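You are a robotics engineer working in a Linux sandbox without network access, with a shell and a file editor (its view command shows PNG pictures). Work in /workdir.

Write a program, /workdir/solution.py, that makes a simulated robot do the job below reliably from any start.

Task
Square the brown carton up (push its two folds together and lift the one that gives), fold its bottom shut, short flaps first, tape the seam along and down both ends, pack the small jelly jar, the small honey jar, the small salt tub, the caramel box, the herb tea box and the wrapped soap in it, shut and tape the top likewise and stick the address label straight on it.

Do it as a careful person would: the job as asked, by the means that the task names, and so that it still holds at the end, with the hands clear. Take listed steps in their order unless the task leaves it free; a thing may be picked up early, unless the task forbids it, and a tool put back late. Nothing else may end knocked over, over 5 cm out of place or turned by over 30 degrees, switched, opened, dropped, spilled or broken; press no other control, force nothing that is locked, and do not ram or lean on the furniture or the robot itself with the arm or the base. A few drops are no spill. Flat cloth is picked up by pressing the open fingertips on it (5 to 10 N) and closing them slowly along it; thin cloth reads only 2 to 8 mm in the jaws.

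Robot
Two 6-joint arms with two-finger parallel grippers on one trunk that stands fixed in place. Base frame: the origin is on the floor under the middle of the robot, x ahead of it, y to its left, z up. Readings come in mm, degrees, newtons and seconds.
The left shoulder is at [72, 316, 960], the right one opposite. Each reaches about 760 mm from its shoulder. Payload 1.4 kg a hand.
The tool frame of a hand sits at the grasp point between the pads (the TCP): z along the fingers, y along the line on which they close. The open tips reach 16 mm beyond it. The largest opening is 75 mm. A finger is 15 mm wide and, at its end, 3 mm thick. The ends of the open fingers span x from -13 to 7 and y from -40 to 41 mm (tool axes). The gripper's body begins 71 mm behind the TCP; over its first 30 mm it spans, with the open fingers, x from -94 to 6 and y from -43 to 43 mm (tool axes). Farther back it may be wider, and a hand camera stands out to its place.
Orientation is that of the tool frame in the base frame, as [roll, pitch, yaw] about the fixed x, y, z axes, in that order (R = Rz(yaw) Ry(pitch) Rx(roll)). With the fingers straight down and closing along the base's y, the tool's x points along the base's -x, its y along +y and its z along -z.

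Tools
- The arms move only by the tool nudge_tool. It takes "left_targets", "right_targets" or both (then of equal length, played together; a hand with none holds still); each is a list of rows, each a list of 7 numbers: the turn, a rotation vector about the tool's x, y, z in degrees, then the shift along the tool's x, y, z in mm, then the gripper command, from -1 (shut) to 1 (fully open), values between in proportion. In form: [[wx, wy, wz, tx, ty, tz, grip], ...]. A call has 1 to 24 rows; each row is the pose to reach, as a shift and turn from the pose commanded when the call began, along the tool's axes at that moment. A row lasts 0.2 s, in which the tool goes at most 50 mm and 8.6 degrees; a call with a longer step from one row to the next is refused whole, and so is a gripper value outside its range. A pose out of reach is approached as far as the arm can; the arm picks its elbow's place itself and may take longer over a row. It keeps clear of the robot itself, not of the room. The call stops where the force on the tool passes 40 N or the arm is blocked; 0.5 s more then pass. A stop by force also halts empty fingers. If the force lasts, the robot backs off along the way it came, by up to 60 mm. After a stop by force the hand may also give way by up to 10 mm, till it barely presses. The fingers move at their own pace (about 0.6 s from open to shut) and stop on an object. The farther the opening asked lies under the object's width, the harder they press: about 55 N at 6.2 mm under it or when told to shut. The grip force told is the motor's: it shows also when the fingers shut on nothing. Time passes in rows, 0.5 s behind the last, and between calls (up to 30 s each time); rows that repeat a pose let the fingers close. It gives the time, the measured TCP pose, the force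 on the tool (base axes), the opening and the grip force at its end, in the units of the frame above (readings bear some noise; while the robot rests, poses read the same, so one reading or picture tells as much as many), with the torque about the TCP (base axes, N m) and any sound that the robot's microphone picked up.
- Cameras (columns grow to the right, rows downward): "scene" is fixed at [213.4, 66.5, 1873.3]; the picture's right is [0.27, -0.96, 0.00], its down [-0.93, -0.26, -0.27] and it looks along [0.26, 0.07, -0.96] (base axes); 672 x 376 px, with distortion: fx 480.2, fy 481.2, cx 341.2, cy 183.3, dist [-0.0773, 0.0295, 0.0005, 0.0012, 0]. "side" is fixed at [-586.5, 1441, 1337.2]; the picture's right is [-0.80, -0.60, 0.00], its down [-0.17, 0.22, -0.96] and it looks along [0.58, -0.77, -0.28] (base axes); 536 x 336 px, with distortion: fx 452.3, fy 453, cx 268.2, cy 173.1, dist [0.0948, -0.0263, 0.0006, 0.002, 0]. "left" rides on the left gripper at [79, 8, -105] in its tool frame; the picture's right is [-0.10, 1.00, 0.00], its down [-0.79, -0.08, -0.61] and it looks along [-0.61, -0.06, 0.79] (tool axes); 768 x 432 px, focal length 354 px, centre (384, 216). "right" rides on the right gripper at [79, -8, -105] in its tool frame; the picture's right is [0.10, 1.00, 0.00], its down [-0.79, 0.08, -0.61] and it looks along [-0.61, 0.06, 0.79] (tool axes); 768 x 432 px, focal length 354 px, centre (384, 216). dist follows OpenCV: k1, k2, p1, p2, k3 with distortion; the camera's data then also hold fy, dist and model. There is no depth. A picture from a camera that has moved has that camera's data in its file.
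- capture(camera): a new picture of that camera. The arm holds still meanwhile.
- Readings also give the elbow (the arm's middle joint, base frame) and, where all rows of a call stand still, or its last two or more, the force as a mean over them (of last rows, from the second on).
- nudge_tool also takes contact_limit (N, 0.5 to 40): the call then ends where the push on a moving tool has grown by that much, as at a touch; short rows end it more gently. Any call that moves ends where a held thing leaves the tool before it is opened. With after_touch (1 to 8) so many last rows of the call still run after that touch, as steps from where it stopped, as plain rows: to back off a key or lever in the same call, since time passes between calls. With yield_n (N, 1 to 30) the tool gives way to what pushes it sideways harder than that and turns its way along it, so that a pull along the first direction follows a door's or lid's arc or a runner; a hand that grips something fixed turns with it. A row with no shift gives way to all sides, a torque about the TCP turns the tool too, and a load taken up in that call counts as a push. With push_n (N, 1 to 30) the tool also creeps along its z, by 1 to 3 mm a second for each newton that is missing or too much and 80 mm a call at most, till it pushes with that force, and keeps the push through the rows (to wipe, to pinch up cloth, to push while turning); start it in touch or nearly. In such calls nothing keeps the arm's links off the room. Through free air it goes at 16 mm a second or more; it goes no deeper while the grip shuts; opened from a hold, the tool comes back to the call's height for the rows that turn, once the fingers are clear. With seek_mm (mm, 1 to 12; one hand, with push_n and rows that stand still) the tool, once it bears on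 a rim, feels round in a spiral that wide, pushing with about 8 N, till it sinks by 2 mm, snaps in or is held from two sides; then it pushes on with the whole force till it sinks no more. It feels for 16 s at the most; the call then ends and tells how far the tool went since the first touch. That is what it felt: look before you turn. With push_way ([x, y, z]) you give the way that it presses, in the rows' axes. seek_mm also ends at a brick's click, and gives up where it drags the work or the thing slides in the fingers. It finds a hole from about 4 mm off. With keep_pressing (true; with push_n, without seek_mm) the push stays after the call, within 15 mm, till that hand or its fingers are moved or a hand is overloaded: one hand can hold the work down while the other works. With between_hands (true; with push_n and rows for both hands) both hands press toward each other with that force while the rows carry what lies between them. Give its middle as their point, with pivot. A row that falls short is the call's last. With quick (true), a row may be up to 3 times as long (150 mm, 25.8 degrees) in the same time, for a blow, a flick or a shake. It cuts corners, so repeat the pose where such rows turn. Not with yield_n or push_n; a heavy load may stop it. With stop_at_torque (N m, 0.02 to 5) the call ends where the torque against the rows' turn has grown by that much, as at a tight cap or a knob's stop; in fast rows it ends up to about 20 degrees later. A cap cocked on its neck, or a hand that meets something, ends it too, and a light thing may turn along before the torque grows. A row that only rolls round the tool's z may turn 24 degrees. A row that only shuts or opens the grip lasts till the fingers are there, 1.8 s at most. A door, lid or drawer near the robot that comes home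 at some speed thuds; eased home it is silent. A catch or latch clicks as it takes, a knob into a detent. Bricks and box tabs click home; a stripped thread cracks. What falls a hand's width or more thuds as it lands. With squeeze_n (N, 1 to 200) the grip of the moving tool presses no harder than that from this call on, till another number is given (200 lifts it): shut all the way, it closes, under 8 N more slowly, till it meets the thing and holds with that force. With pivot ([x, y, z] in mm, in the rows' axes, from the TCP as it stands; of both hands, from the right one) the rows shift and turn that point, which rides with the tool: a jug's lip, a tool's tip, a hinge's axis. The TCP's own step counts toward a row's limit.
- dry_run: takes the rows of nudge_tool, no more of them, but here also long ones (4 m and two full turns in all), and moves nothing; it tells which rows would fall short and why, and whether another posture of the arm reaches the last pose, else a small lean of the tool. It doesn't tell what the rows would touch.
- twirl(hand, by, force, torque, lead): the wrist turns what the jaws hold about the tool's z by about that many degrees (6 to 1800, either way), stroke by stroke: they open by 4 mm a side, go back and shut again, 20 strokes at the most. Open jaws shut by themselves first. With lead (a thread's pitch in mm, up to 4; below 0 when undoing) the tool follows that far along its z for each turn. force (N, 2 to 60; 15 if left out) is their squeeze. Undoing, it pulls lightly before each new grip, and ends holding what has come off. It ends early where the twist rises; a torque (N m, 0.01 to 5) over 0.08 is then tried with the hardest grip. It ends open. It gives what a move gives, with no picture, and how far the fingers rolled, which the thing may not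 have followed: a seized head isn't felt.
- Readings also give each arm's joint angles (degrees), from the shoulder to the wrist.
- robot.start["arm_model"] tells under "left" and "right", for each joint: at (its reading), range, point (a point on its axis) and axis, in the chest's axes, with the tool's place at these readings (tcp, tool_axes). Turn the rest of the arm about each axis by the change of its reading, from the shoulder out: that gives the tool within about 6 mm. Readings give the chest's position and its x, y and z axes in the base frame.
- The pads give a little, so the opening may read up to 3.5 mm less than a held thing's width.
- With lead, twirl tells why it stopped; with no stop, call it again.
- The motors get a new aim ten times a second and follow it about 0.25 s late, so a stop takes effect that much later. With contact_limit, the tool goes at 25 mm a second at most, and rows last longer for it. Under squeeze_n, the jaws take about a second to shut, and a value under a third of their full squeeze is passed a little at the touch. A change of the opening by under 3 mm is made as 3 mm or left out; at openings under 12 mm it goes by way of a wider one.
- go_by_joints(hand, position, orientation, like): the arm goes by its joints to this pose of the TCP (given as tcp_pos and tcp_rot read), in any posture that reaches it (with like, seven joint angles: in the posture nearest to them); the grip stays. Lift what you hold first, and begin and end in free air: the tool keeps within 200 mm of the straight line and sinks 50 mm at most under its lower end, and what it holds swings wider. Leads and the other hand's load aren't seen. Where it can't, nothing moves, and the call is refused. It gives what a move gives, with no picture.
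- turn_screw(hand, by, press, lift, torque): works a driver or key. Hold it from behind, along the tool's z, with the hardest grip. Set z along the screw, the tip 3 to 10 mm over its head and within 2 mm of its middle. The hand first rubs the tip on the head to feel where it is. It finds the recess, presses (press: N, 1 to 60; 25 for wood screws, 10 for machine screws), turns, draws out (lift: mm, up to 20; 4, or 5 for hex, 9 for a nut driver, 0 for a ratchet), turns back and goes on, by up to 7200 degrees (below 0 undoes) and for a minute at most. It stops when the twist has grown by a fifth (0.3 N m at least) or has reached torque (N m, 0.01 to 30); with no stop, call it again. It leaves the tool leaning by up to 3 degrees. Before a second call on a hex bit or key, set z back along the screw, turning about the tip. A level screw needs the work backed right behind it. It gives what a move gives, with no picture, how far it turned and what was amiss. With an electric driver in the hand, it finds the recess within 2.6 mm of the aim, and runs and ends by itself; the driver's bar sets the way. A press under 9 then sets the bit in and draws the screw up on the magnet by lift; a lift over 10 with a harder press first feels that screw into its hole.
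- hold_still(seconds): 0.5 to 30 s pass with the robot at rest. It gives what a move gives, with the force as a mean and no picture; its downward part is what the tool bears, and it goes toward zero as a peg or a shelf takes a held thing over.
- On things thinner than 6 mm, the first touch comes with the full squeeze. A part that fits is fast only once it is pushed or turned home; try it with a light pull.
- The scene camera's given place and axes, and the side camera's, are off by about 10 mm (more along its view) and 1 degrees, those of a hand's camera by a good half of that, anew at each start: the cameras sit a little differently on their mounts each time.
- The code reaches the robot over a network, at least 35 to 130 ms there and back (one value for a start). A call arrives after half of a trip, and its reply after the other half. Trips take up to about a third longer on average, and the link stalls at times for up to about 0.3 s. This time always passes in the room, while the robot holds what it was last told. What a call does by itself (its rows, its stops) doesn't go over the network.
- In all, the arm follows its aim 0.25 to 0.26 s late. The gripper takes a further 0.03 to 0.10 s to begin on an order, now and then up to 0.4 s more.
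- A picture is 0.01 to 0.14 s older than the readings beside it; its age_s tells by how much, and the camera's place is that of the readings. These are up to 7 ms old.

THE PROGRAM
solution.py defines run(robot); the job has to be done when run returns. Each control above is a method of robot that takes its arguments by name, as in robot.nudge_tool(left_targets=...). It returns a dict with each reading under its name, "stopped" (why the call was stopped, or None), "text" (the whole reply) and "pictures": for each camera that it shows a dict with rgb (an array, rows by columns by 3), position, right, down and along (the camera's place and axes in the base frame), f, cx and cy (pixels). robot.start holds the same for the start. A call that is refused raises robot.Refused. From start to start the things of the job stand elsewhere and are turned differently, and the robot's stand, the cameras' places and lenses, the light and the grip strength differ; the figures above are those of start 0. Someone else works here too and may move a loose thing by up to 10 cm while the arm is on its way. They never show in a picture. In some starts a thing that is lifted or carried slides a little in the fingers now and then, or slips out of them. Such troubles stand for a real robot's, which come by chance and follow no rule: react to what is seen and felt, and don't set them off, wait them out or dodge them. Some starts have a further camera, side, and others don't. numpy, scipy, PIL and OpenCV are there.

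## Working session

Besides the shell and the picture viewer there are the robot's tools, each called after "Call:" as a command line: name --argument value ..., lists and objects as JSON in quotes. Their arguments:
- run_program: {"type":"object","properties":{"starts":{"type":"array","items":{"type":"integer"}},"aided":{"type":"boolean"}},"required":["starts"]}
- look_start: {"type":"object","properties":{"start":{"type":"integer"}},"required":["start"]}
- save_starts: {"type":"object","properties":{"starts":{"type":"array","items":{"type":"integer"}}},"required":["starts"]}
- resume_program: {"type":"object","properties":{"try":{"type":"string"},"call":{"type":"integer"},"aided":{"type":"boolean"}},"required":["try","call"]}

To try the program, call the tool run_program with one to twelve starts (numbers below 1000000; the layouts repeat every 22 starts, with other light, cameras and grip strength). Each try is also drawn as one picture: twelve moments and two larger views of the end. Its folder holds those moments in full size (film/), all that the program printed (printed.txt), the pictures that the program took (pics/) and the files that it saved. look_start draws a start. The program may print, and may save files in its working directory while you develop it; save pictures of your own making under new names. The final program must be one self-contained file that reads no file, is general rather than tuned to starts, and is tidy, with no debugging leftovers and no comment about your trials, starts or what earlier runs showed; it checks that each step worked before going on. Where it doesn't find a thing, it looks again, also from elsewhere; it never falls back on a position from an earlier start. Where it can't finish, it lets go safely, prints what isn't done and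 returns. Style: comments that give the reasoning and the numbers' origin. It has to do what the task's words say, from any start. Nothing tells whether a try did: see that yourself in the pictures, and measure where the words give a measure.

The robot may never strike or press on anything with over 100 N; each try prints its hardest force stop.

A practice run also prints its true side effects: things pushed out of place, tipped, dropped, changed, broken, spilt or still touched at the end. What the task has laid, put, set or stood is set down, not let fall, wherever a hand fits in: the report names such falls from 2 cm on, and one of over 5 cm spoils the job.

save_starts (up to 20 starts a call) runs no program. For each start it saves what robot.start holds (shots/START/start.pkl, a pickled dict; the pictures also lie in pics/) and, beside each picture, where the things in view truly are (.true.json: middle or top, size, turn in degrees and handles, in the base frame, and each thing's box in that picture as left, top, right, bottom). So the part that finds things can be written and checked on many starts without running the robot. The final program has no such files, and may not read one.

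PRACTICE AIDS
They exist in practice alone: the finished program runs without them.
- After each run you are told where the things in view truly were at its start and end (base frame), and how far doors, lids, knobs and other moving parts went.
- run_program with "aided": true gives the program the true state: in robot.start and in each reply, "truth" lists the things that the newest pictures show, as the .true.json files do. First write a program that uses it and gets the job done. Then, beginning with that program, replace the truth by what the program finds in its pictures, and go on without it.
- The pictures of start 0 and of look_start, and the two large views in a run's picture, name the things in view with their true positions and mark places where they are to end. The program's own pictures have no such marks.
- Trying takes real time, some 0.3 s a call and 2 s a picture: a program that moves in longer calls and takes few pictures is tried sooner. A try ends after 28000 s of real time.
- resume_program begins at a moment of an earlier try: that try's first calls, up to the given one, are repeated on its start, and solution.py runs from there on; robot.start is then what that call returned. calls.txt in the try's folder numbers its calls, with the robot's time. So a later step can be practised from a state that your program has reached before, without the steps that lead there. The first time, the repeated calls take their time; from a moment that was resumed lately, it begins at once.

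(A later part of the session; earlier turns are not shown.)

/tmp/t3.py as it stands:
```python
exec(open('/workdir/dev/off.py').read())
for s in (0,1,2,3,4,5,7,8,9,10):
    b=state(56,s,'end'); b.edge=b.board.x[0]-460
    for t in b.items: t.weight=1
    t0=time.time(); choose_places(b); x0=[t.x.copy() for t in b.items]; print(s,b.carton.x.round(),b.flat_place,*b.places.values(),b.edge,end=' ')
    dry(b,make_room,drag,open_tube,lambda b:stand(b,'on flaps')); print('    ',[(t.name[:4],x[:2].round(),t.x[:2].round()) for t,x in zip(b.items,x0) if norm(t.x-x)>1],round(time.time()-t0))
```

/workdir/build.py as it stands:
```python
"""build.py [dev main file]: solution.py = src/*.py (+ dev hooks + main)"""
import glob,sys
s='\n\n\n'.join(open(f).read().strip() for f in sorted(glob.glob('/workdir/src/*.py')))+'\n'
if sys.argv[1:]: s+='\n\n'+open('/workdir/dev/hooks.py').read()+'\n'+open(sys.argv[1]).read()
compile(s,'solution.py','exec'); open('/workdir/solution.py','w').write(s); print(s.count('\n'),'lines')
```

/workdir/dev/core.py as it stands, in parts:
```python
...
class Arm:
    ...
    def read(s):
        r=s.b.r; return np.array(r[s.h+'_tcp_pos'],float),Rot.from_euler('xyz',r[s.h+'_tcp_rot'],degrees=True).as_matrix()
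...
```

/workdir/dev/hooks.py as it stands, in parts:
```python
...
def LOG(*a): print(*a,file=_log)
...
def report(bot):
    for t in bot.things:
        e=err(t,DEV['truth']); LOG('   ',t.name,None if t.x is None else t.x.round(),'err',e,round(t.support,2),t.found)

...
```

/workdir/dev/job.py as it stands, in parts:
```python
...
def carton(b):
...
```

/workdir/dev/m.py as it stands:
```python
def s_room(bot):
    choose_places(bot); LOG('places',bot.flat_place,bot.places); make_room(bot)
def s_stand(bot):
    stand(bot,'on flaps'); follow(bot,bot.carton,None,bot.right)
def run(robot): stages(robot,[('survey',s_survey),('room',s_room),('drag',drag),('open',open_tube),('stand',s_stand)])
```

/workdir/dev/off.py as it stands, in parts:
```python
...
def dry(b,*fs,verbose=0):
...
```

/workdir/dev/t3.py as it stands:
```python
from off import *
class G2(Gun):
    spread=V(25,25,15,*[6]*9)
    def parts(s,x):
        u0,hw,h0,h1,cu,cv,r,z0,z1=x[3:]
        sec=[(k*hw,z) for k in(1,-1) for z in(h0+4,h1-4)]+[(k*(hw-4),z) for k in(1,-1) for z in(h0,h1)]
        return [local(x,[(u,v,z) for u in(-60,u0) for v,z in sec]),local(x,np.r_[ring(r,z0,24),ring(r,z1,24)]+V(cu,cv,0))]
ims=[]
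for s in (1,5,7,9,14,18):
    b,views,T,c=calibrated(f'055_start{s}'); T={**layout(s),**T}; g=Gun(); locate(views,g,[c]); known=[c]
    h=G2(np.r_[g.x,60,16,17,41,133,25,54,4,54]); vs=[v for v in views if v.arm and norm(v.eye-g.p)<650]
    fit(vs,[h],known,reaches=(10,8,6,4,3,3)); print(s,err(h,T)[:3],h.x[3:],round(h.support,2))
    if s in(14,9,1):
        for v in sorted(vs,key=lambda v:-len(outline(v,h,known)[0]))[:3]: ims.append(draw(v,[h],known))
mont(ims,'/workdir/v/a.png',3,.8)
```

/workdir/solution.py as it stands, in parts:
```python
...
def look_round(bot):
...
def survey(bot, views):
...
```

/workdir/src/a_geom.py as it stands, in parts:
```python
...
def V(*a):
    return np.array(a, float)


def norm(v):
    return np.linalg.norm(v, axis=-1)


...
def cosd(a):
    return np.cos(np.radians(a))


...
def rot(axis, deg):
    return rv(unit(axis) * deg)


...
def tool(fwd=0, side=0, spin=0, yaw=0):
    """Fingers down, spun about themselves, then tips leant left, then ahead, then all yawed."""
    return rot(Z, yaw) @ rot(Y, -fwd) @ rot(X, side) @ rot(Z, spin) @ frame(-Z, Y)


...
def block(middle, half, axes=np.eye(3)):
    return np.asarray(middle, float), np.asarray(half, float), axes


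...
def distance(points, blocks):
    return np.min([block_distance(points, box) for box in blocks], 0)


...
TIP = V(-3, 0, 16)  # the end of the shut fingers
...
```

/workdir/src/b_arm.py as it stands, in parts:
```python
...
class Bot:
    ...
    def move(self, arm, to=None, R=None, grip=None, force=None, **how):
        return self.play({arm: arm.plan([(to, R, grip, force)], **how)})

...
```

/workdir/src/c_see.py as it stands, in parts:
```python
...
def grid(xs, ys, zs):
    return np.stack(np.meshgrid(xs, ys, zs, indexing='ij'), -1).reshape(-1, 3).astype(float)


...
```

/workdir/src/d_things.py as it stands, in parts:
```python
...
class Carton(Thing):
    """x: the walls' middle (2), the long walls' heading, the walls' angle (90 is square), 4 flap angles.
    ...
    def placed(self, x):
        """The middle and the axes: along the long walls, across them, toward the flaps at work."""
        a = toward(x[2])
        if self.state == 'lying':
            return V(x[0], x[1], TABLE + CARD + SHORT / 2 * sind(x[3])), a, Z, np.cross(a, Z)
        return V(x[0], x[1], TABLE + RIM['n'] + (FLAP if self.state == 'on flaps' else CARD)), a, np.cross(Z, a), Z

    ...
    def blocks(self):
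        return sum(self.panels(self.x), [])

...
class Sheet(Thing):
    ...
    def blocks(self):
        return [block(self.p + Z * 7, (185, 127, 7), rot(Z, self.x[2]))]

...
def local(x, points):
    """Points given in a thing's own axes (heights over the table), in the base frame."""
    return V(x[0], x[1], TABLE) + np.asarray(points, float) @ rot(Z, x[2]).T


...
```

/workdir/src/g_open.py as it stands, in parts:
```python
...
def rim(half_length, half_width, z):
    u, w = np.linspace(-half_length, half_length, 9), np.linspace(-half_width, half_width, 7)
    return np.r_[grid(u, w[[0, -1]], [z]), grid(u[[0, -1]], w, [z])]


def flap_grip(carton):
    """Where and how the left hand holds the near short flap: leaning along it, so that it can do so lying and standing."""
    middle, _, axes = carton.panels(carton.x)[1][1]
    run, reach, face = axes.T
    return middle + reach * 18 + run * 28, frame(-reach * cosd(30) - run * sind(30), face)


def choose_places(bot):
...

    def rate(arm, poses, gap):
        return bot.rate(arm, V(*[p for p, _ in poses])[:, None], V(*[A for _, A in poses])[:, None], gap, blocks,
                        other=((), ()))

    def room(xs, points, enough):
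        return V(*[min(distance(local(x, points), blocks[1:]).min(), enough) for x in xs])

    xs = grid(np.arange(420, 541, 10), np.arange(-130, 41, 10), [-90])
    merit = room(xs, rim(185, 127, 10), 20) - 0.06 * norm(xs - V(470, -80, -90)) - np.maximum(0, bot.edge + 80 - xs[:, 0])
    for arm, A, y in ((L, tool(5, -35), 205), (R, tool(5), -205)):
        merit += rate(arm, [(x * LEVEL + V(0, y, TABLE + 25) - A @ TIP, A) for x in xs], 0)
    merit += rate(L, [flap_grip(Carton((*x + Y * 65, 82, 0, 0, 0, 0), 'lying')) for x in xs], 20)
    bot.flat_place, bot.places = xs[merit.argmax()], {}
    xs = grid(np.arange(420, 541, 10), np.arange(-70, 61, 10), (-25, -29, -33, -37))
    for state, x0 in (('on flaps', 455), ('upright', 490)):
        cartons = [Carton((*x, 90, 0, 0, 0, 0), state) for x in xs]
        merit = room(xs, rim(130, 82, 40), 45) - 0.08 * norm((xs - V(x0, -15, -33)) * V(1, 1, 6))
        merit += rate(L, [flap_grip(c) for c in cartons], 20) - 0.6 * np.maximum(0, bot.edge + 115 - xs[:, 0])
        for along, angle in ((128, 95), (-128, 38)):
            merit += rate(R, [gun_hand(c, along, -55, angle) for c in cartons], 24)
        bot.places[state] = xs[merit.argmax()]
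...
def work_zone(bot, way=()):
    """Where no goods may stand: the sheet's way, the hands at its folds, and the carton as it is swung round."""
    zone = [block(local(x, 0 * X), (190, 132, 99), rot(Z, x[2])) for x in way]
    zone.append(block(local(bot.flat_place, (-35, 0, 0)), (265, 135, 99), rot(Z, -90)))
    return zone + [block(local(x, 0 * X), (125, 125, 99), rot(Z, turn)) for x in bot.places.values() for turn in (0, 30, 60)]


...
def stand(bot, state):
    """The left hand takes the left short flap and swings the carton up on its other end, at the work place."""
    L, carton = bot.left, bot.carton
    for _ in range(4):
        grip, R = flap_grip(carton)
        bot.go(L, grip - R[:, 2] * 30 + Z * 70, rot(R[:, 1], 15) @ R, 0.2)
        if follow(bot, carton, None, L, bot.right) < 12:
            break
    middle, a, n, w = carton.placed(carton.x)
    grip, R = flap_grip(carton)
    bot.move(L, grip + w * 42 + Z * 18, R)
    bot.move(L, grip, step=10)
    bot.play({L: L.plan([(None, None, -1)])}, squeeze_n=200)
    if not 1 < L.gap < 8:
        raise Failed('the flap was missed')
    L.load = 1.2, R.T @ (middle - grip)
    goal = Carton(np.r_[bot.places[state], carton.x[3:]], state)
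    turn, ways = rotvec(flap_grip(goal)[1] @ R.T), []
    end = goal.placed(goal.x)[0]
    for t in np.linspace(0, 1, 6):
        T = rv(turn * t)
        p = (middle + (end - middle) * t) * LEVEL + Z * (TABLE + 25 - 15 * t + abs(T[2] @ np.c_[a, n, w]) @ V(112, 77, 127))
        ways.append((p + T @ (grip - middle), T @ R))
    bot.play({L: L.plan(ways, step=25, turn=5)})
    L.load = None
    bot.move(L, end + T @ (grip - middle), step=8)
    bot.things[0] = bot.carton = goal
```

```bash
cd /workdir; python3 - <<'E'
s=open('src/g_open.py').read()
old=s[s.index("    def rate(arm, poses, gap):"):s.index("    bot.flat_place, bot.places =")]
s=s.replace(old,'''    def rate(arm, poses, gap):
        merit = bot.rate(arm, V(*[p for p, _ in poses])[:, None], V(*[A for _, A in poses])[:, None], gap, blocks,
                         other=((), ()))
        return merit + 2 * np.minimum(merit - 20, 0)

    def room(xs, points, enough):
        gaps = V(*[distance(local(x, points), blocks[1:]).min() for x in xs])
        return np.minimum(gaps, enough) + 10 * np.minimum(gaps - 12, 0)

    xs = grid(np.arange(420, 541, 15), np.arange(-125, 41, 15), (-114, -106, -98, -90, -82))
    merit = room(xs, np.r_[rim(185, 127, 10), rim(140, 90, 10)], 25) - 0.06 * norm((xs - V(470, -70, -94)) * V(1, 1, 3))
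    merit -= np.maximum(0, bot.edge + 70 + 185 * abs(cosd(xs[:, 2])) - xs[:, 0])
    for arm, A, at, gap in ((L, tool(5, -35), (-205, 0, 25), 0), (R, tool(5), (205, 0, 25), 0),
                            (R, tool(25, -10), (10, 0, 142), 0), (R, tool(22, 35), (-70, 0, 125), 75)):
        merit += rate(arm, [(local(x, at + rot(Z, 90) @ A @ -TIP), rot(Z, x[2] + 90) @ A) for x in xs], gap)
    merit += rate(L, [flap_grip(Carton((*local(x, -65 * X)[:2], x[2], 82, 0, 0, 0, 0), 'lying')) for x in xs], 20)
''')
s=s.replace("    zone.append(block(local(bot.flat_place, (-35, 0, 0)), (265, 135, 99), rot(Z, -90)))","    zone.append(block(local(bot.flat_place, (-35, 0, 0)), (265, 135, 99), rot(Z, bot.flat_place[2])))")
s=s.replace("grip - R[:, 2] * 30 + Z * 70, rot(R[:, 1], 15) @ R, 0.2)","grip + carton.placed(carton.x)[3] * 30 + Z * 100, rot(R[:, 1], 20) @ R, 0.2)")
s=s.replace("bot.move(L, grip + w * 42 + Z * 18, R)","bot.move(L, grip + w * 42 + Z * 25, rot(R[:, 1], 12) @ R)")
s=s.replace("bot.move(L, grip, step=10)","bot.move(L, grip, R, step=12)")
open('src/g_open.py','w').write(s)
E
export OMP_NUM_THREADS=1 OPENBLAS_NUM_THREADS=1; python3 /tmp/t3.py 2>&1 | sed 's/array//g; s/putR:[-0-9/]*//; s/putL:[-0-9/]*//' | grep -v "^   "; python3 build.py dev/m.py
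```

```text
0 [486.  98. -90.] [ 435.  -50. -106.] [440. -20. -33.] [510.  30. -33.] 290.0 t117  dragL:27/-63 open_tubeL:9/30 standL:4/13
1 [ 526. -112.  -99.] [465. -65. -98.] [460. -20. -29.] [510. -20. -33.] 340.0 t121   standL:5/11
2 [523. -32. -75.] [465. -65. -98.] [470. -30. -29.] [510. -20. -33.] 350.0 t128   standL:2/11
3 [379. -17. -78.] [465.  -5. -90.] [440. -20. -33.] [510. -20. -33.] 260.0 t132   open_tubeR:27/7 standL:5/-16
4 [ 444.  -32. -113.] [ 420.  -95. -106.] [430. -30. -29.] [510. -20. -29.] 260.0 t109  watchL:6/75 dragL:23/-3 open_tubeL:6/28 standL:3/-2
5 [399. -28. -71.] [ 420. -110. -106.] [430. -10. -29.] [440.  60. -37.] 180.0 t108  watchL:9/65 dragL:11/-21 open_tubeR:31/5 standL:8/-2
7 [ 528.  121. -102.] [480. -65. -90.] [490. -30. -29.] [520. -20. -29.] 410.0 t120  watchL:8/79 dragL:15/-63 standL:-5/-1
8 [464.  56. -61.] [ 435.  -65. -106.] [450. -20. -29.] [510. -10. -33.] 300.0 t117  dragL:28/-39 open_tubeR:26/10 standL:9/13
9 [520. 111. -54.] [420.  40. -98.] [440.  60. -29.] [480.  60. -37.] 330.0 t123  watchL:6/79 standL:-1/-35
10 [485. 147. -90.] [ 420.  -50. -106.] [430.   0. -33.] [500.  60. -37.] 290.0 t122  dragL:29/-68 standL:11/-2
1620 lines
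```

Call:
run_program --starts '[1,6,7,9,14]' --aided true

```text
start 1: the program crashed; ended at 0 s after 0 calls; force stops 0; side effects: none; picture: runs/057_start1/film.png
truly, at the start (base frame, mm): brown carton middle [539.0, -40.0, 722.0], turned -100.0 degrees; small jelly jar middle [438.0, 242.0, 751.0], turned -137.0 degrees; brown carton inside top [495.0, -32.0, 798.0], turned -100.0 degrees; small honey jar middle [545.0, 364.0, 751.0], turned -42.0 degrees; small salt tub middle [525.0, 496.0, 750.0], turned 70.0 degrees; caramel box middle [377.0, -52.0, 750.0], turned -107.0 degrees; herb tea box middle [419.0, -373.0, 752.0], turned -89.0 degrees; wrapped soap middle [419.0, -461.0, 737.0], turned -116.0 degrees; address label middle [659.0, 353.0, 795.0], turned -99.0 degrees; brown carton back bottom flap middle [427.0, -173.0, 731.0], turned to 0.0 degrees (shut 90.0, open 0.0); brown carton right bottom flap middle [425.0, -208.0, 724.0], turned to -0.0 degrees (shut 90.0, open 0.0); brown carton front bottom flap middle [452.0, -25.0, 722.0], turned to 0.0 degrees (shut 90.0, open 0.0); brown carton left bottom flap middle [461.0, 9.0, 728.0], turned to 0.0 degrees (shut 90.0, open 0.0); brown carton back wall middle [514.0, -188.0, 731.0], turned to 178.0 degrees (shut 90.0, open 0.0); brown carton left wall middle [545.0, -5.0, 728.0], turned to 2.0 degrees (shut 90.0, open 0.0); brown carton back top flap middle [602.0, -203.0, 731.0], turned to 0.0 degrees (shut 90.0, open 0.0)
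truly, at the end (base frame, mm): brown carton middle [539.0, -40.0, 722.0], turned -100.0 degrees; small jelly jar middle [438.0, 242.0, 751.0], turned -137.0 degrees; brown carton inside top [495.0, -32.0, 798.0], turned -100.0 degrees; small honey jar middle [545.0, 364.0, 751.0], turned -42.0 degrees; small salt tub middle [525.0, 496.0, 750.0], turned 70.0 degrees; caramel box middle [377.0, -52.0, 750.0], turned -107.0 degrees; herb tea box middle [419.0, -373.0, 752.0], turned -89.0 degrees; wrapped soap middle [419.0, -461.0, 737.0], turned -116.0 degrees; address label middle [659.0, 353.0, 795.0], turned -99.0 degrees; brown carton back bottom flap middle [427.0, -173.0, 731.0], turned to 0.0 degrees (shut 90.0, open 0.0); brown carton right bottom flap middle [425.0, -208.0, 724.0], turned to -0.0 degrees (shut 90.0, open 0.0); brown carton front bottom flap middle [452.0, -25.0, 722.0], turned to 0.0 degrees (shut 90.0, open 0.0); brown carton left bottom flap middle [461.0, 9.0, 728.0], turned to 0.0 degrees (shut 90.0, open 0.0); brown carton back wall middle [514.0, -188.0, 731.0], turned to 178.0 degrees (shut 90.0, open 0.0); brown carton left wall middle [545.0, -5.0, 728.0], turned to 2.0 degrees (shut 90.0, open 0.0); brown carton back top flap middle [602.0, -203.0, 731.0], turned to 0.0 degrees (shut 90.0, open 0.0)
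truly, parts that move: brown carton back bottom flap turns from 90 (shut) to 0 (open) degrees: 0 at the start, 0 to 0 on the way, 0 at the end; brown carton right bottom flap turns from 90 (shut) to 0 (open) degrees: -0 at the start, -0 to -0 on the way, -0 at the end; brown carton front bottom flap turns from 90 (shut) to 0 (open) degrees: 0 at the start, 0 to 0 on the way, 0 at the end; brown carton left bottom flap turns from 90 (shut) to 0 (open) degrees: 0 at the start, 0 to 0 on the way, 0 at the end; brown carton back wall turns from 90 (shut) to 0 (open) degrees: 178 at the start, 178 to 178 on the way, 178 at the end; brown carton left wall turns from 90 (shut) to 0 (open) degrees: 2 at the start, 2 to 2 on the way, 2 at the end; brown carton back top flap turns from 90 (shut) to 0 (open) degrees: 0 at the start, 0 to 0 on the way, 0 at the end
Traceback (most recent call last):
  File "solution.py", line 1620, in run
    def run(robot): stages(robot,[('survey',s_survey),('room',s_room),('drag',drag),('open',open_tube),('stand',s_stand)])
                                            ^^^^^^^^
NameError: name 's_survey' is not defined. Did you mean: 'survey'?

start 6: the program crashed; ended at 0 s after 0 calls; force stops 0; side effects: none; picture: runs/057_start6/film.png
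truly, at the start (base frame, mm): brown carton middle [421.0, 178.0, 722.0], turned -93.0 degrees; small jelly jar middle [363.0, 373.0, 751.0], turned -87.0 degrees; brown carton inside top [377.0, 181.0, 798.0], turned -93.0 degrees; small honey jar middle [444.0, 340.0, 751.0], turned -15.0 degrees; small salt tub middle [410.0, 467.0, 750.0], turned 110.0 degrees; caramel box middle [422.0, -165.0, 750.0], turned 171.0 degrees; herb tea box middle [364.0, -297.0, 752.0], turned -58.0 degrees; wrapped soap middle [390.0, -438.0, 737.0], turned 161.0 degrees; address label middle [622.0, 353.0, 795.0], turned -63.0 degrees; brown carton left bottom flap middle [338.0, 218.0, 728.0], turned to 0.0 degrees (shut 90.0, open 0.0); brown carton left wall middle [423.0, 214.0, 728.0], turned to 2.0 degrees (shut 90.0, open 0.0); brown carton front bottom flap middle [332.0, 183.0, 722.0], turned to 0.0 degrees (shut 90.0, open 0.0); brown carton left top flap middle [508.0, 209.0, 728.0], turned to 0.0 degrees (shut 90.0, open 0.0); brown carton front top flap middle [510.0, 174.0, 722.0], turned to 0.0 degrees (shut 90.0, open 0.0); red tape gun middle [632.0, -326.0, 749.0], turned 33.0 degrees; brown carton back bottom flap middle [325.0, 33.0, 731.0], turned to 0.0 degrees (shut 90.0, open 0.0)
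truly, at the end (base frame, mm): brown carton middle [421.0, 178.0, 722.0], turned -93.0 degrees; small jelly jar middle [363.0, 373.0, 751.0], turned -87.0 degrees; brown carton inside top [377.0, 181.0, 798.0], turned -93.0 degrees; small honey jar middle [444.0, 340.0, 751.0], turned -15.0 degrees; small salt tub middle [410.0, 467.0, 750.0], turned 110.0 degrees; caramel box middle [422.0, -165.0, 750.0], turned 171.0 degrees; herb tea box middle [364.0, -297.0, 752.0], turned -58.0 degrees; wrapped soap middle [390.0, -438.0, 737.0], turned 161.0 degrees; address label middle [622.0, 353.0, 795.0], turned -63.0 degrees; brown carton left bottom flap middle [338.0, 218.0, 728.0], turned to 0.0 degrees (shut 90.0, open 0.0); brown carton left wall middle [423.0, 214.0, 728.0], turned to 2.0 degrees (shut 90.0, open 0.0); brown carton front bottom flap middle [332.0, 183.0, 722.0], turned to 0.0 degrees (shut 90.0, open 0.0); brown carton left top flap middle [508.0, 209.0, 728.0], turned to 0.0 degrees (shut 90.0, open 0.0); brown carton front top flap middle [510.0, 174.0, 722.0], turned to 0.0 degrees (shut 90.0, open 0.0); red tape gun middle [632.0, -326.0, 749.0], turned 33.0 degrees; brown carton back bottom flap middle [325.0, 33.0, 731.0], turned to 0.0 degrees (shut 90.0, open 0.0)
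truly, parts that move: brown carton left bottom flap turns from 90 (shut) to 0 (open) degrees: 0 at the start, 0 to 0 on the way, 0 at the end; brown carton left wall turns from 90 (shut) to 0 (open) degrees: 2 at the start, 2 to 2 on the way, 2 at the end; brown carton front bottom flap turns from 90 (shut) to 0 (open) degrees: 0 at the start, 0 to 0 on the way, 0 at the end; brown carton left top flap turns from 90 (shut) to 0 (open) degrees: 0 at the start, 0 to 0 on the way, 0 at the end; brown carton front top flap turns from 90 (shut) to 0 (open) degrees: 0 at the start, 0 to 0 on the way, 0 at the end; brown carton back bottom flap turns from 90 (shut) to 0 (open) degrees: 0 at the start, 0 to 0 on the way, 0 at the end
Traceback (most recent call last):
  File "solution.py", line 1620, in run
    def run(robot): stages(robot,[('survey',s_survey),('room',s_room),('drag',drag),('open',open_tube),('stand',s_stand)])
                                            ^^^^^^^^
NameError: name 's_survey' is not defined. Did you mean: 'survey'?

start 7: the program crashed; ended at 0 s after 0 calls; force stops 0; side effects: none; picture: runs/057_start7/film.png
truly, at the start (base frame, mm): brown carton middle [544.0, 194.0, 722.0], turned -102.0 degrees; small jelly jar middle [590.0, 434.0, 751.0], turned 161.0 degrees; brown carton inside top [500.0, 203.0, 798.0], turned -102.0 degrees; small honey jar middle [643.0, 581.0, 751.0], turned 26.0 degrees; small salt tub middle [486.0, 562.0, 750.0], turned 170.0 degrees; caramel box middle [494.0, -109.0, 750.0], turned 178.0 degrees; herb tea box middle [486.0, -194.0, 752.0], turned -64.0 degrees; wrapped soap middle [491.0, -340.0, 737.0], turned 48.0 degrees; address label middle [747.0, 434.0, 795.0], turned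 -96.0 degrees; brown carton left bottom flap middle [468.0, 245.0, 728.0], turned to 0.0 degrees (shut 90.0, open 0.0); brown carton front bottom flap middle [457.0, 212.0, 722.0], turned to 0.0 degrees (shut 90.0, open 0.0); brown carton left wall middle [551.0, 228.0, 728.0], turned to 2.0 degrees (shut 90.0, open 0.0); brown carton back bottom flap middle [427.0, 65.0, 731.0], turned to 0.0 degrees (shut 90.0, open 0.0); brown carton right bottom flap middle [423.0, 30.0, 724.0], turned to -0.0 degrees (shut 90.0, open 0.0); brown carton back wall middle [514.0, 47.0, 731.0], turned to 178.0 degrees (shut 90.0, open 0.0); red tape gun middle [700.0, -235.0, 749.0], turned 46.0 degrees
truly, at the end (base frame, mm): brown carton middle [544.0, 194.0, 722.0], turned -102.0 degrees; small jelly jar middle [590.0, 434.0, 751.0], turned 161.0 degrees; brown carton inside top [500.0, 203.0, 798.0], turned -102.0 degrees; small honey jar middle [643.0, 581.0, 751.0], turned 26.0 degrees; small salt tub middle [486.0, 562.0, 750.0], turned 170.0 degrees; caramel box middle [494.0, -109.0, 750.0], turned 178.0 degrees; herb tea box middle [486.0, -194.0, 752.0], turned -64.0 degrees; wrapped soap middle [491.0, -340.0, 737.0], turned 48.0 degrees; address label middle [747.0, 434.0, 795.0], turned -96.0 degrees; brown carton left bottom flap middle [468.0, 245.0, 728.0], turned to 0.0 degrees (shut 90.0, open 0.0); brown carton front bottom flap middle [457.0, 212.0, 722.0], turned to 0.0 degrees (shut 90.0, open 0.0); brown carton left wall middle [551.0, 228.0, 728.0], turned to 2.0 degrees (shut 90.0, open 0.0); brown carton back bottom flap middle [427.0, 65.0, 731.0], turned to 0.0 degrees (shut 90.0, open 0.0); brown carton right bottom flap middle [423.0, 30.0, 724.0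], turned to -0.0 degrees (shut 90.0, open 0.0); brown carton back wall middle [514.0, 47.0, 731.0], turned to 178.0 degrees (shut 90.0, open 0.0); red tape gun middle [700.0, -235.0, 749.0], turned 46.0 degrees
truly, parts that move: brown carton left bottom flap turns from 90 (shut) to 0 (open) degrees: 0 at the start, 0 to 0 on the way, 0 at the end; brown carton front bottom flap turns from 90 (shut) to 0 (open) degrees: 0 at the start, 0 to 0 on the way, 0 at the end; brown carton left wall turns from 90 (shut) to 0 (open) degrees: 2 at the start, 2 to 2 on the way, 2 at the end; brown carton back bottom flap turns from 90 (shut) to 0 (open) degrees: 0 at the start, 0 to 0 on the way, 0 at the end; brown carton right bottom flap turns from 90 (shut) to 0 (open) degrees: -0 at the start, -0 to -0 on the way, -0 at the end; brown carton back wall turns from 90 (shut) to 0 (open) degrees: 178 at the start, 178 to 178 on the way, 178 at the end
Traceback (most recent call last):
  File "solution.py", line 1620, in run
    def run(robot): stages(robot,[('survey',s_survey),('room',s_room),('drag',drag),('open',open_tube),('stand',s_stand)])
                                            ^^^^^^^^
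NameError: name 's_survey' is not defined. Did you mean: 'survey'?

start 9: the program crashed; ended at 0 s after 0 calls; force stops 0; side effects: none; picture: runs/057_start9/film.png
truly, at the start (base frame, mm): brown carton middle [477.0, 170.0, 722.0], turned -54.0 degrees; small jelly jar middle [419.0, 429.0, 751.0], turned -41.0 degrees; brown carton inside top [441.0, 144.0, 798.0], turned -54.0 degrees; small honey jar middle [410.0, 520.0, 751.0], turned 40.0 degrees; small salt tub middle [551.0, 598.0, 750.0], turned -99.0 degrees; caramel box middle [364.0, 2.0, 750.0], turned -71.0 degrees; herb tea box middle [366.0, -135.0, 752.0], turned -157.0 degrees; wrapped soap middle [386.0, -399.0, 737.0], turned -124.0 degrees; address label middle [563.0, 470.0, 795.0], turned -73.0 degrees; brown carton front bottom flap middle [405.0, 119.0, 722.0], turned to 0.0 degrees (shut 90.0, open 0.0); brown carton left bottom flap middle [388.0, 149.0, 728.0], turned to 0.0 degrees (shut 90.0, open 0.0); brown carton back bottom flap middle [493.0, -3.0, 731.0], turned to 0.0 degrees (shut 90.0, open 0.0); brown carton right bottom flap middle [516.0, -29.0, 724.0], turned to -0.0 degrees (shut 90.0, open 0.0); brown carton left wall middle [457.0, 199.0, 728.0], turned to 2.0 degrees (shut 90.0, open 0.0); brown carton back wall middle [565.0, 49.0, 731.0], turned to 178.0 degrees (shut 90.0, open 0.0); brown carton left top flap middle [526.0, 249.0, 728.0], turned to 0.0 degrees (shut 90.0, open 0.0)
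truly, at the end (base frame, mm): brown carton middle [477.0, 170.0, 722.0], turned -54.0 degrees; small jelly jar middle [419.0, 429.0, 751.0], turned -41.0 degrees; brown carton inside top [441.0, 144.0, 798.0], turned -54.0 degrees; small honey jar middle [410.0, 520.0, 751.0], turned 40.0 degrees; small salt tub middle [551.0, 598.0, 750.0], turned -99.0 degrees; caramel box middle [364.0, 2.0, 750.0], turned -71.0 degrees; herb tea box middle [366.0, -135.0, 752.0], turned -157.0 degrees; wrapped soap middle [386.0, -399.0, 737.0], turned -124.0 degrees; address label middle [563.0, 470.0, 795.0], turned -73.0 degrees; brown carton front bottom flap middle [405.0, 119.0, 722.0], turned to 0.0 degrees (shut 90.0, open 0.0); brown carton left bottom flap middle [388.0, 149.0, 728.0], turned to 0.0 degrees (shut 90.0, open 0.0); brown carton back bottom flap middle [493.0, -3.0, 731.0], turned to 0.0 degrees (shut 90.0, open 0.0); brown carton right bottom flap middle [516.0, -29.0, 724.0], turned to -0.0 degrees (shut 90.0, open 0.0); brown carton left wall middle [457.0, 199.0, 728.0], turned to 2.0 degrees (shut 90.0, open 0.0); brown carton back wall middle [565.0, 49.0, 731.0], turned to 178.0 degrees (shut 90.0, open 0.0); brown carton left top flap middle [526.0, 249.0, 728.0], turned to 0.0 degrees (shut 90.0, open 0.0)
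truly, parts that move: brown carton front bottom flap turns from 90 (shut) to 0 (open) degrees: 0 at the start, 0 to 0 on the way, 0 at the end; brown carton left bottom flap turns from 90 (shut) to 0 (open) degrees: 0 at the start, 0 to 0 on the way, 0 at the end; brown carton back bottom flap turns from 90 (shut) to 0 (open) degrees: 0 at the start, 0 to 0 on the way, 0 at the end; brown carton right bottom flap turns from 90 (shut) to 0 (open) degrees: -0 at the start, -0 to -0 on the way, -0 at the end; brown carton left wall turns from 90 (shut) to 0 (open) degrees: 2 at the start, 2 to 2 on the way, 2 at the end; brown carton back wall turns from 90 (shut) to 0 (open) degrees: 178 at the start, 178 to 178 on the way, 178 at the end; brown carton left top flap turns from 90 (shut) to 0 (open) degrees: 0 at the start, 0 to 0 on the way, 0 at the end
Traceback (most recent call last):
  File "solution.py", line 1620, in run
    def run(robot): stages(robot,[('survey',s_survey),('room',s_room),('drag',drag),('open',open_tube),('stand',s_stand)])
                                            ^^^^^^^^
NameError: name 's_survey' is not defined. Did you mean: 'survey'?

start 14: the program crashed; ended at 0 s after 0 calls; force stops 0; side effects: none; picture: runs/057_start14/film.png
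truly, at the start (base frame, mm): brown carton middle [459.0, 228.0, 722.0], turned -63.0 degrees; small jelly jar middle [320.0, 163.0, 751.0], turned -97.0 degrees; brown carton inside top [419.0, 208.0, 798.0], turned -63.0 degrees; small honey jar middle [337.0, 466.0, 751.0], turned -79.0 degrees; small salt tub middle [395.0, 702.0, 750.0], turned -75.0 degrees; caramel box middle [318.0, 17.0, 750.0], turned -112.0 degrees; herb tea box middle [345.0, -109.0, 752.0], turned 135.0 degrees; wrapped soap middle [372.0, -259.0, 737.0], turned 83.0 degrees; address label middle [450.0, 529.0, 795.0], turned -74.0 degrees; brown carton left bottom flap middle [368.0, 221.0, 728.0], turned to 0.0 degrees (shut 90.0, open 0.0); brown carton back bottom flap middle [447.0, 54.0, 731.0], turned to 0.0 degrees (shut 90.0, open 0.0); brown carton left wall middle [443.0, 259.0, 728.0], turned to 2.0 degrees (shut 90.0, open 0.0); brown carton front bottom flap middle [380.0, 188.0, 722.0], turned to 0.0 degrees (shut 90.0, open 0.0); brown carton right bottom flap middle [466.0, 25.0, 724.0], turned to -0.0 degrees (shut 90.0, open 0.0); brown carton left top flap middle [519.0, 297.0, 728.0], turned to 0.0 degrees (shut 90.0, open 0.0); label feeder middle [475.0, 537.0, 757.0], turned -74.0 degrees
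truly, at the end (base frame, mm): brown carton middle [459.0, 228.0, 722.0], turned -63.0 degrees; small jelly jar middle [320.0, 163.0, 751.0], turned -97.0 degrees; brown carton inside top [419.0, 208.0, 798.0], turned -63.0 degrees; small honey jar middle [337.0, 466.0, 751.0], turned -79.0 degrees; small salt tub middle [395.0, 702.0, 750.0], turned -75.0 degrees; caramel box middle [318.0, 17.0, 750.0], turned -112.0 degrees; herb tea box middle [345.0, -109.0, 752.0], turned 135.0 degrees; wrapped soap middle [372.0, -259.0, 737.0], turned 83.0 degrees; address label middle [450.0, 529.0, 795.0], turned -74.0 degrees; brown carton left bottom flap middle [368.0, 221.0, 728.0], turned to 0.0 degrees (shut 90.0, open 0.0); brown carton back bottom flap middle [447.0, 54.0, 731.0], turned to 0.0 degrees (shut 90.0, open 0.0); brown carton left wall middle [443.0, 259.0, 728.0], turned to 2.0 degrees (shut 90.0, open 0.0); brown carton front bottom flap middle [380.0, 188.0, 722.0], turned to 0.0 degrees (shut 90.0, open 0.0); brown carton right bottom flap middle [466.0, 25.0, 724.0], turned to -0.0 degrees (shut 90.0, open 0.0); brown carton left top flap middle [519.0, 297.0, 728.0], turned to 0.0 degrees (shut 90.0, open 0.0); label feeder middle [475.0, 537.0, 757.0], turned -74.0 degrees
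truly, parts that move: brown carton left bottom flap turns from 90 (shut) to 0 (open) degrees: 0 at the start, 0 to 0 on the way, 0 at the end; brown carton back bottom flap turns from 90 (shut) to 0 (open) degrees: 0 at the start, 0 to 0 on the way, 0 at the end; brown carton left wall turns from 90 (shut) to 0 (open) degrees: 2 at the start, 2 to 2 on the way, 2 at the end; brown carton front bottom flap turns from 90 (shut) to 0 (open) degrees: 0 at the start, 0 to 0 on the way, 0 at the end; brown carton right bottom flap turns from 90 (shut) to 0 (open) degrees: -0 at the start, -0 to -0 on the way, -0 at the end; brown carton left top flap turns from 90 (shut) to 0 (open) degrees: 0 at the start, 0 to 0 on the way, 0 at the end
Traceback (most recent call last):
  File "solution.py", line 1620, in run
    def run(robot): stages(robot,[('survey',s_survey),('room',s_room),('drag',drag),('open',open_tube),('stand',s_stand)])
                                            ^^^^^^^^
NameError: name 's_survey' is not defined. Did you mean: 'survey'?
```

```bash
cd /workdir; cat >> build.py <<'E'
import dis,builtins,types,os
os.chdir('/tmp'); G={'__name__':'x'}; code=compile(s,'solution.py','exec'); exec(code,G)
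def scan(c):
    for i in dis.get_instructions(c):
        if i.opname=='LOAD_GLOBAL' and i.argval not in G and not hasattr(builtins,i.argval): print('UNDEFINED',i.argval,'in',c.co_name)
    for k in c.co_consts:
        if isinstance(k,types.CodeType): scan(k)
scan(code)
E
cat >> dev/hooks.py <<'E'
def s_survey(bot):
    survey(bot,look_round(bot)); report(bot); LOG('fence',bot.fence,'edge',bot.edge,bot.scene_error)
E
python3 build.py dev/m.py
```

```text
1622 lines
```

Call:
run_program --starts '[1,7,14]' --aided true

```text
start 1: the program ran to its end; ended at 198 s after 129 calls; force stops 0; side effects: parcel caramels on the floor; parcel caramels was dropped, not set down; picture: runs/058_start1/film.png
truly, at the start (base frame, mm): brown carton middle [539.0, -40.0, 722.0], turned -100.0 degrees; small jelly jar middle [438.0, 242.0, 751.0], turned -137.0 degrees; brown carton inside top [495.0, -32.0, 798.0], turned -100.0 degrees; small honey jar middle [545.0, 364.0, 751.0], turned -42.0 degrees; small salt tub middle [525.0, 496.0, 750.0], turned 70.0 degrees; caramel box middle [377.0, -52.0, 750.0], turned -107.0 degrees; herb tea box middle [419.0, -373.0, 752.0], turned -89.0 degrees; wrapped soap middle [419.0, -461.0, 737.0], turned -116.0 degrees; address label middle [659.0, 353.0, 795.0], turned -99.0 degrees; brown carton back bottom flap middle [427.0, -173.0, 731.0], turned to 0.0 degrees (shut 90.0, open 0.0); brown carton right bottom flap middle [425.0, -208.0, 724.0], turned to -0.0 degrees (shut 90.0, open 0.0); brown carton front bottom flap middle [452.0, -25.0, 722.0], turned to 0.0 degrees (shut 90.0, open 0.0); brown carton left bottom flap middle [461.0, 9.0, 728.0], turned to 0.0 degrees (shut 90.0, open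 0.0); brown carton back wall middle [514.0, -188.0, 731.0], turned to 178.0 degrees (shut 90.0, open 0.0); brown carton left wall middle [545.0, -5.0, 728.0], turned to 2.0 degrees (shut 90.0, open 0.0); brown carton back top flap middle [602.0, -203.0, 731.0], turned to 0.0 degrees (shut 90.0, open 0.0)
truly, at the end (base frame, mm): brown carton middle [485.0, -14.0, 722.0], turned -99.0 degrees; small jelly jar middle [431.0, 288.0, 751.0], turned -141.0 degrees; brown carton inside top [441.0, -7.0, 798.0], turned -99.0 degrees; small honey jar middle [545.0, 364.0, 751.0], turned -42.0 degrees; small salt tub middle [525.0, 496.0, 750.0], turned 70.0 degrees; caramel box middle [307.0, -408.0, 30.0], turned -106.0 degrees; herb tea box middle [419.0, -373.0, 752.0], turned -89.0 degrees; wrapped soap middle [419.0, -461.0, 737.0], turned -116.0 degrees; address label middle [659.0, 353.0, 795.0], turned -99.0 degrees; brown carton back bottom flap middle [373.0, -148.0, 731.0], turned to 0.1 degrees (shut 90.0, open 0.0); brown carton back wall middle [461.0, -162.0, 731.0], turned to 178.0 degrees (shut 90.0, open 0.0); brown carton left bottom flap middle [407.0, 34.0, 728.0], turned to 0.0 degrees (shut 90.0, open 0.0); brown carton right top flap middle [539.0, -210.0, 724.0], turned to -0.1 degrees (shut 90.0, open 0.0); brown carton back top flap middle [549.0, -176.0, 731.0], turned to 0.1 degrees (shut 90.0, open 0.0); brown carton front bottom flap middle [397.0, 0.0, 722.0], turned to 0.0 degrees (shut 90.0, open 0.0); brown carton left wall middle [491.0, 21.0, 728.0], turned to 2.0 degrees (shut 90.0, open 0.0)
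truly, parts that move: brown carton back bottom flap turns from 90 (shut) to 0 (open) degrees: 0 at the start, 0 to 0.1 on the way, 0.1 at the end; brown carton right bottom flap turns from 90 (shut) to 0 (open) degrees: -0 at the start, -0.1 to -0 on the way, -0.1 at the end; brown carton front bottom flap turns from 90 (shut) to 0 (open) degrees: 0 at the start, 0 to 0 on the way, 0 at the end; brown carton left bottom flap turns from 90 (shut) to 0 (open) degrees: 0 at the start, 0 to 0 on the way, 0 at the end; brown carton back wall turns from 90 (shut) to 0 (open) degrees: 178 at the start, 165.6 to 178 on the way, 178 at the end; brown carton left wall turns from 90 (shut) to 0 (open) degrees: 2 at the start, 2 to 14.4 on the way, 2 at the end; brown carton back top flap turns from 90 (shut) to 0 (open) degrees: 0 at the start, 0 to 0.1 on the way, 0.1 at the end; brown carton right wall turns from 90 (shut) to 0 (open) degrees: 2 at the start, 2 to 14.4 on the way, 2 at the end
FAILED open Failed('the carton is not to be seen')

start 7: the program ran to its end; ended at 57 s after 36 calls; force stops 0; side effects: none; picture: runs/058_start7/film.png
truly, at the start (base frame, mm): brown carton middle [544.0, 194.0, 722.0], turned -102.0 degrees; small jelly jar middle [590.0, 434.0, 751.0], turned 161.0 degrees; brown carton inside top [500.0, 203.0, 798.0], turned -102.0 degrees; small honey jar middle [643.0, 581.0, 751.0], turned 26.0 degrees; small salt tub middle [486.0, 562.0, 750.0], turned 170.0 degrees; caramel box middle [494.0, -109.0, 750.0], turned 178.0 degrees; herb tea box middle [486.0, -194.0, 752.0], turned -64.0 degrees; wrapped soap middle [491.0, -340.0, 737.0], turned 48.0 degrees; address label middle [747.0, 434.0, 795.0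], turned -96.0 degrees; brown carton left bottom flap middle [468.0, 245.0, 728.0], turned to 0.0 degrees (shut 90.0, open 0.0); brown carton front bottom flap middle [457.0, 212.0, 722.0], turned to 0.0 degrees (shut 90.0, open 0.0); brown carton left wall middle [551.0, 228.0, 728.0], turned to 2.0 degrees (shut 90.0, open 0.0); brown carton back bottom flap middle [427.0, 65.0, 731.0], turned to 0.0 degrees (shut 90.0, open 0.0); brown carton right bottom flap middle [423.0, 30.0, 724.0], turned to -0.0 degrees (shut 90.0, open 0.0); brown carton back wall middle [514.0, 47.0, 731.0], turned to 178.0 degrees (shut 90.0, open 0.0); red tape gun middle [700.0, -235.0, 749.0], turned 46.0 degrees
truly, at the end (base frame, mm): brown carton middle [544.0, 194.0, 722.0], turned -102.0 degrees; small jelly jar middle [590.0, 434.0, 751.0], turned 161.0 degrees; brown carton inside top [500.0, 203.0, 798.0], turned -102.0 degrees; small honey jar middle [643.0, 581.0, 751.0], turned 26.0 degrees; small salt tub middle [486.0, 562.0, 750.0], turned 170.0 degrees; caramel box middle [494.0, -109.0, 750.0], turned 178.0 degrees; herb tea box middle [486.0, -194.0, 752.0], turned -64.0 degrees; wrapped soap middle [491.0, -340.0, 737.0], turned 48.0 degrees; address label middle [747.0, 434.0, 795.0], turned -96.0 degrees; brown carton right wall middle [507.0, 12.0, 724.0], turned to 2.0 degrees (shut 90.0, open 0.0); brown carton right top flap middle [590.0, -5.0, 724.0], turned to -0.0 degrees (shut 90.0, open 0.0); brown carton back wall middle [514.0, 47.0, 731.0], turned to 178.0 degrees (shut 90.0, open 0.0); brown carton right bottom flap middle [423.0, 30.0, 724.0], turned to -0.0 degrees (shut 90.0, open 0.0); brown carton back top flap middle [601.0, 29.0, 731.0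], turned to 0.0 degrees (shut 90.0, open 0.0); brown carton back bottom flap middle [427.0, 65.0, 731.0], turned to 0.0 degrees (shut 90.0, open 0.0); red tape gun middle [700.0, -235.0, 749.0], turned 46.0 degrees
truly, parts that move: brown carton left bottom flap turns from 90 (shut) to 0 (open) degrees: 0 at the start, 0 to 0 on the way, 0 at the end; brown carton front bottom flap turns from 90 (shut) to 0 (open) degrees: 0 at the start, 0 to 0 on the way, 0 at the end; brown carton left wall turns from 90 (shut) to 0 (open) degrees: 2 at the start, 2 to 2 on the way, 2 at the end; brown carton back bottom flap turns from 90 (shut) to 0 (open) degrees: 0 at the start, 0 to 0 on the way, 0 at the end; brown carton right bottom flap turns from 90 (shut) to 0 (open) degrees: -0 at the start, -0 to -0 on the way, -0 at the end; brown carton back wall turns from 90 (shut) to 0 (open) degrees: 178 at the start, 178 to 178 on the way, 178 at the end; brown carton right wall turns from 90 (shut) to 0 (open) degrees: 2 at the start, 2 to 2 on the way, 2 at the end; brown carton left top flap turns from 90 (shut) to 0 (open) degrees: 0 at the start, 0 to 0 on the way, 0 at the end
FAILED room Failed('the caramel box is not to be seen')

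start 14: the program ran to its end; ended at 90 s after 56 calls; force stops 0; side effects: none; picture: runs/058_start14/film.png
truly, at the start (base frame, mm): brown carton middle [459.0, 228.0, 722.0], turned -63.0 degrees; small jelly jar middle [320.0, 163.0, 751.0], turned -97.0 degrees; brown carton inside top [419.0, 208.0, 798.0], turned -63.0 degrees; small honey jar middle [337.0, 466.0, 751.0], turned -79.0 degrees; small salt tub middle [395.0, 702.0, 750.0], turned -75.0 degrees; caramel box middle [318.0, 17.0, 750.0], turned -112.0 degrees; herb tea box middle [345.0, -109.0, 752.0], turned 135.0 degrees; wrapped soap middle [372.0, -259.0, 737.0], turned 83.0 degrees; address label middle [450.0, 529.0, 795.0], turned -74.0 degrees; brown carton left bottom flap middle [368.0, 221.0, 728.0], turned to 0.0 degrees (shut 90.0, open 0.0); brown carton back bottom flap middle [447.0, 54.0, 731.0], turned to 0.0 degrees (shut 90.0, open 0.0); brown carton left wall middle [443.0, 259.0, 728.0], turned to 2.0 degrees (shut 90.0, open 0.0); brown carton front bottom flap middle [380.0, 188.0, 722.0], turned to 0.0 degrees (shut 90.0, open 0.0); brown carton right bottom flap middle [466.0, 25.0, 724.0], turned to -0.0 degrees (shut 90.0, open 0.0); brown carton left top flap middle [519.0, 297.0, 728.0], turned to 0.0 degrees (shut 90.0, open 0.0); label feeder middle [475.0, 537.0, 757.0], turned -74.0 degrees
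truly, at the end (base frame, mm): brown carton middle [459.0, 228.0, 722.0], turned -63.0 degrees; small jelly jar middle [320.0, 163.0, 751.0], turned -97.0 degrees; brown carton inside top [419.0, 208.0, 798.0], turned -63.0 degrees; small honey jar middle [337.0, 466.0, 751.0], turned -79.0 degrees; small salt tub middle [395.0, 702.0, 750.0], turned -75.0 degrees; caramel box middle [442.0, -417.0, 750.0], turned -98.0 degrees; herb tea box middle [347.0, -370.0, 752.0], turned 142.0 degrees; wrapped soap middle [372.0, -259.0, 737.0], turned 83.0 degrees; address label middle [450.0, 529.0, 795.0], turned -74.0 degrees; brown carton left bottom flap middle [368.0, 221.0, 728.0], turned to 0.0 degrees (shut 90.0, open 0.0); brown carton front bottom flap middle [380.0, 188.0, 722.0], turned to 0.0 degrees (shut 90.0, open 0.0); brown carton left wall middle [443.0, 259.0, 728.0], turned to 2.0 degrees (shut 90.0, open 0.0); brown carton back bottom flap middle [447.0, 54.0, 731.0], turned to 0.0 degrees (shut 90.0, open 0.0); brown carton back wall middle [526.0, 94.0, 731.0], turned to 178.0 degrees (shut 90.0, open 0.0); red tape gun middle [564.0, -232.0, 749.0], turned 50.0 degrees; brown carton left top flap middle [519.0, 297.0, 728.0], turned to 0.0 degrees (shut 90.0, open 0.0)
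truly, parts that move: brown carton left bottom flap turns from 90 (shut) to 0 (open) degrees: 0 at the start, 0 to 0 on the way, 0 at the end; brown carton back bottom flap turns from 90 (shut) to 0 (open) degrees: 0 at the start, 0 to 0 on the way, 0 at the end; brown carton left wall turns from 90 (shut) to 0 (open) degrees: 2 at the start, 2 to 2 on the way, 2 at the end; brown carton front bottom flap turns from 90 (shut) to 0 (open) degrees: 0 at the start, 0 to 0 on the way, 0 at the end; brown carton right bottom flap turns from 90 (shut) to 0 (open) degrees: -0 at the start, -0 to -0 on the way, -0 at the end; brown carton left top flap turns from 90 (shut) to 0 (open) degrees: 0 at the start, 0 to 0 on the way, 0 at the end; brown carton front top flap turns from 90 (shut) to 0 (open) degrees: 0 at the start, 0 to 0 on the way, 0 at the end; brown carton back wall turns from 90 (shut) to 0 (open) degrees: 178 at the start, 178 to 178 on the way, 178 at the end
FAILED room Failed('the jelly jar is not to be seen')
```

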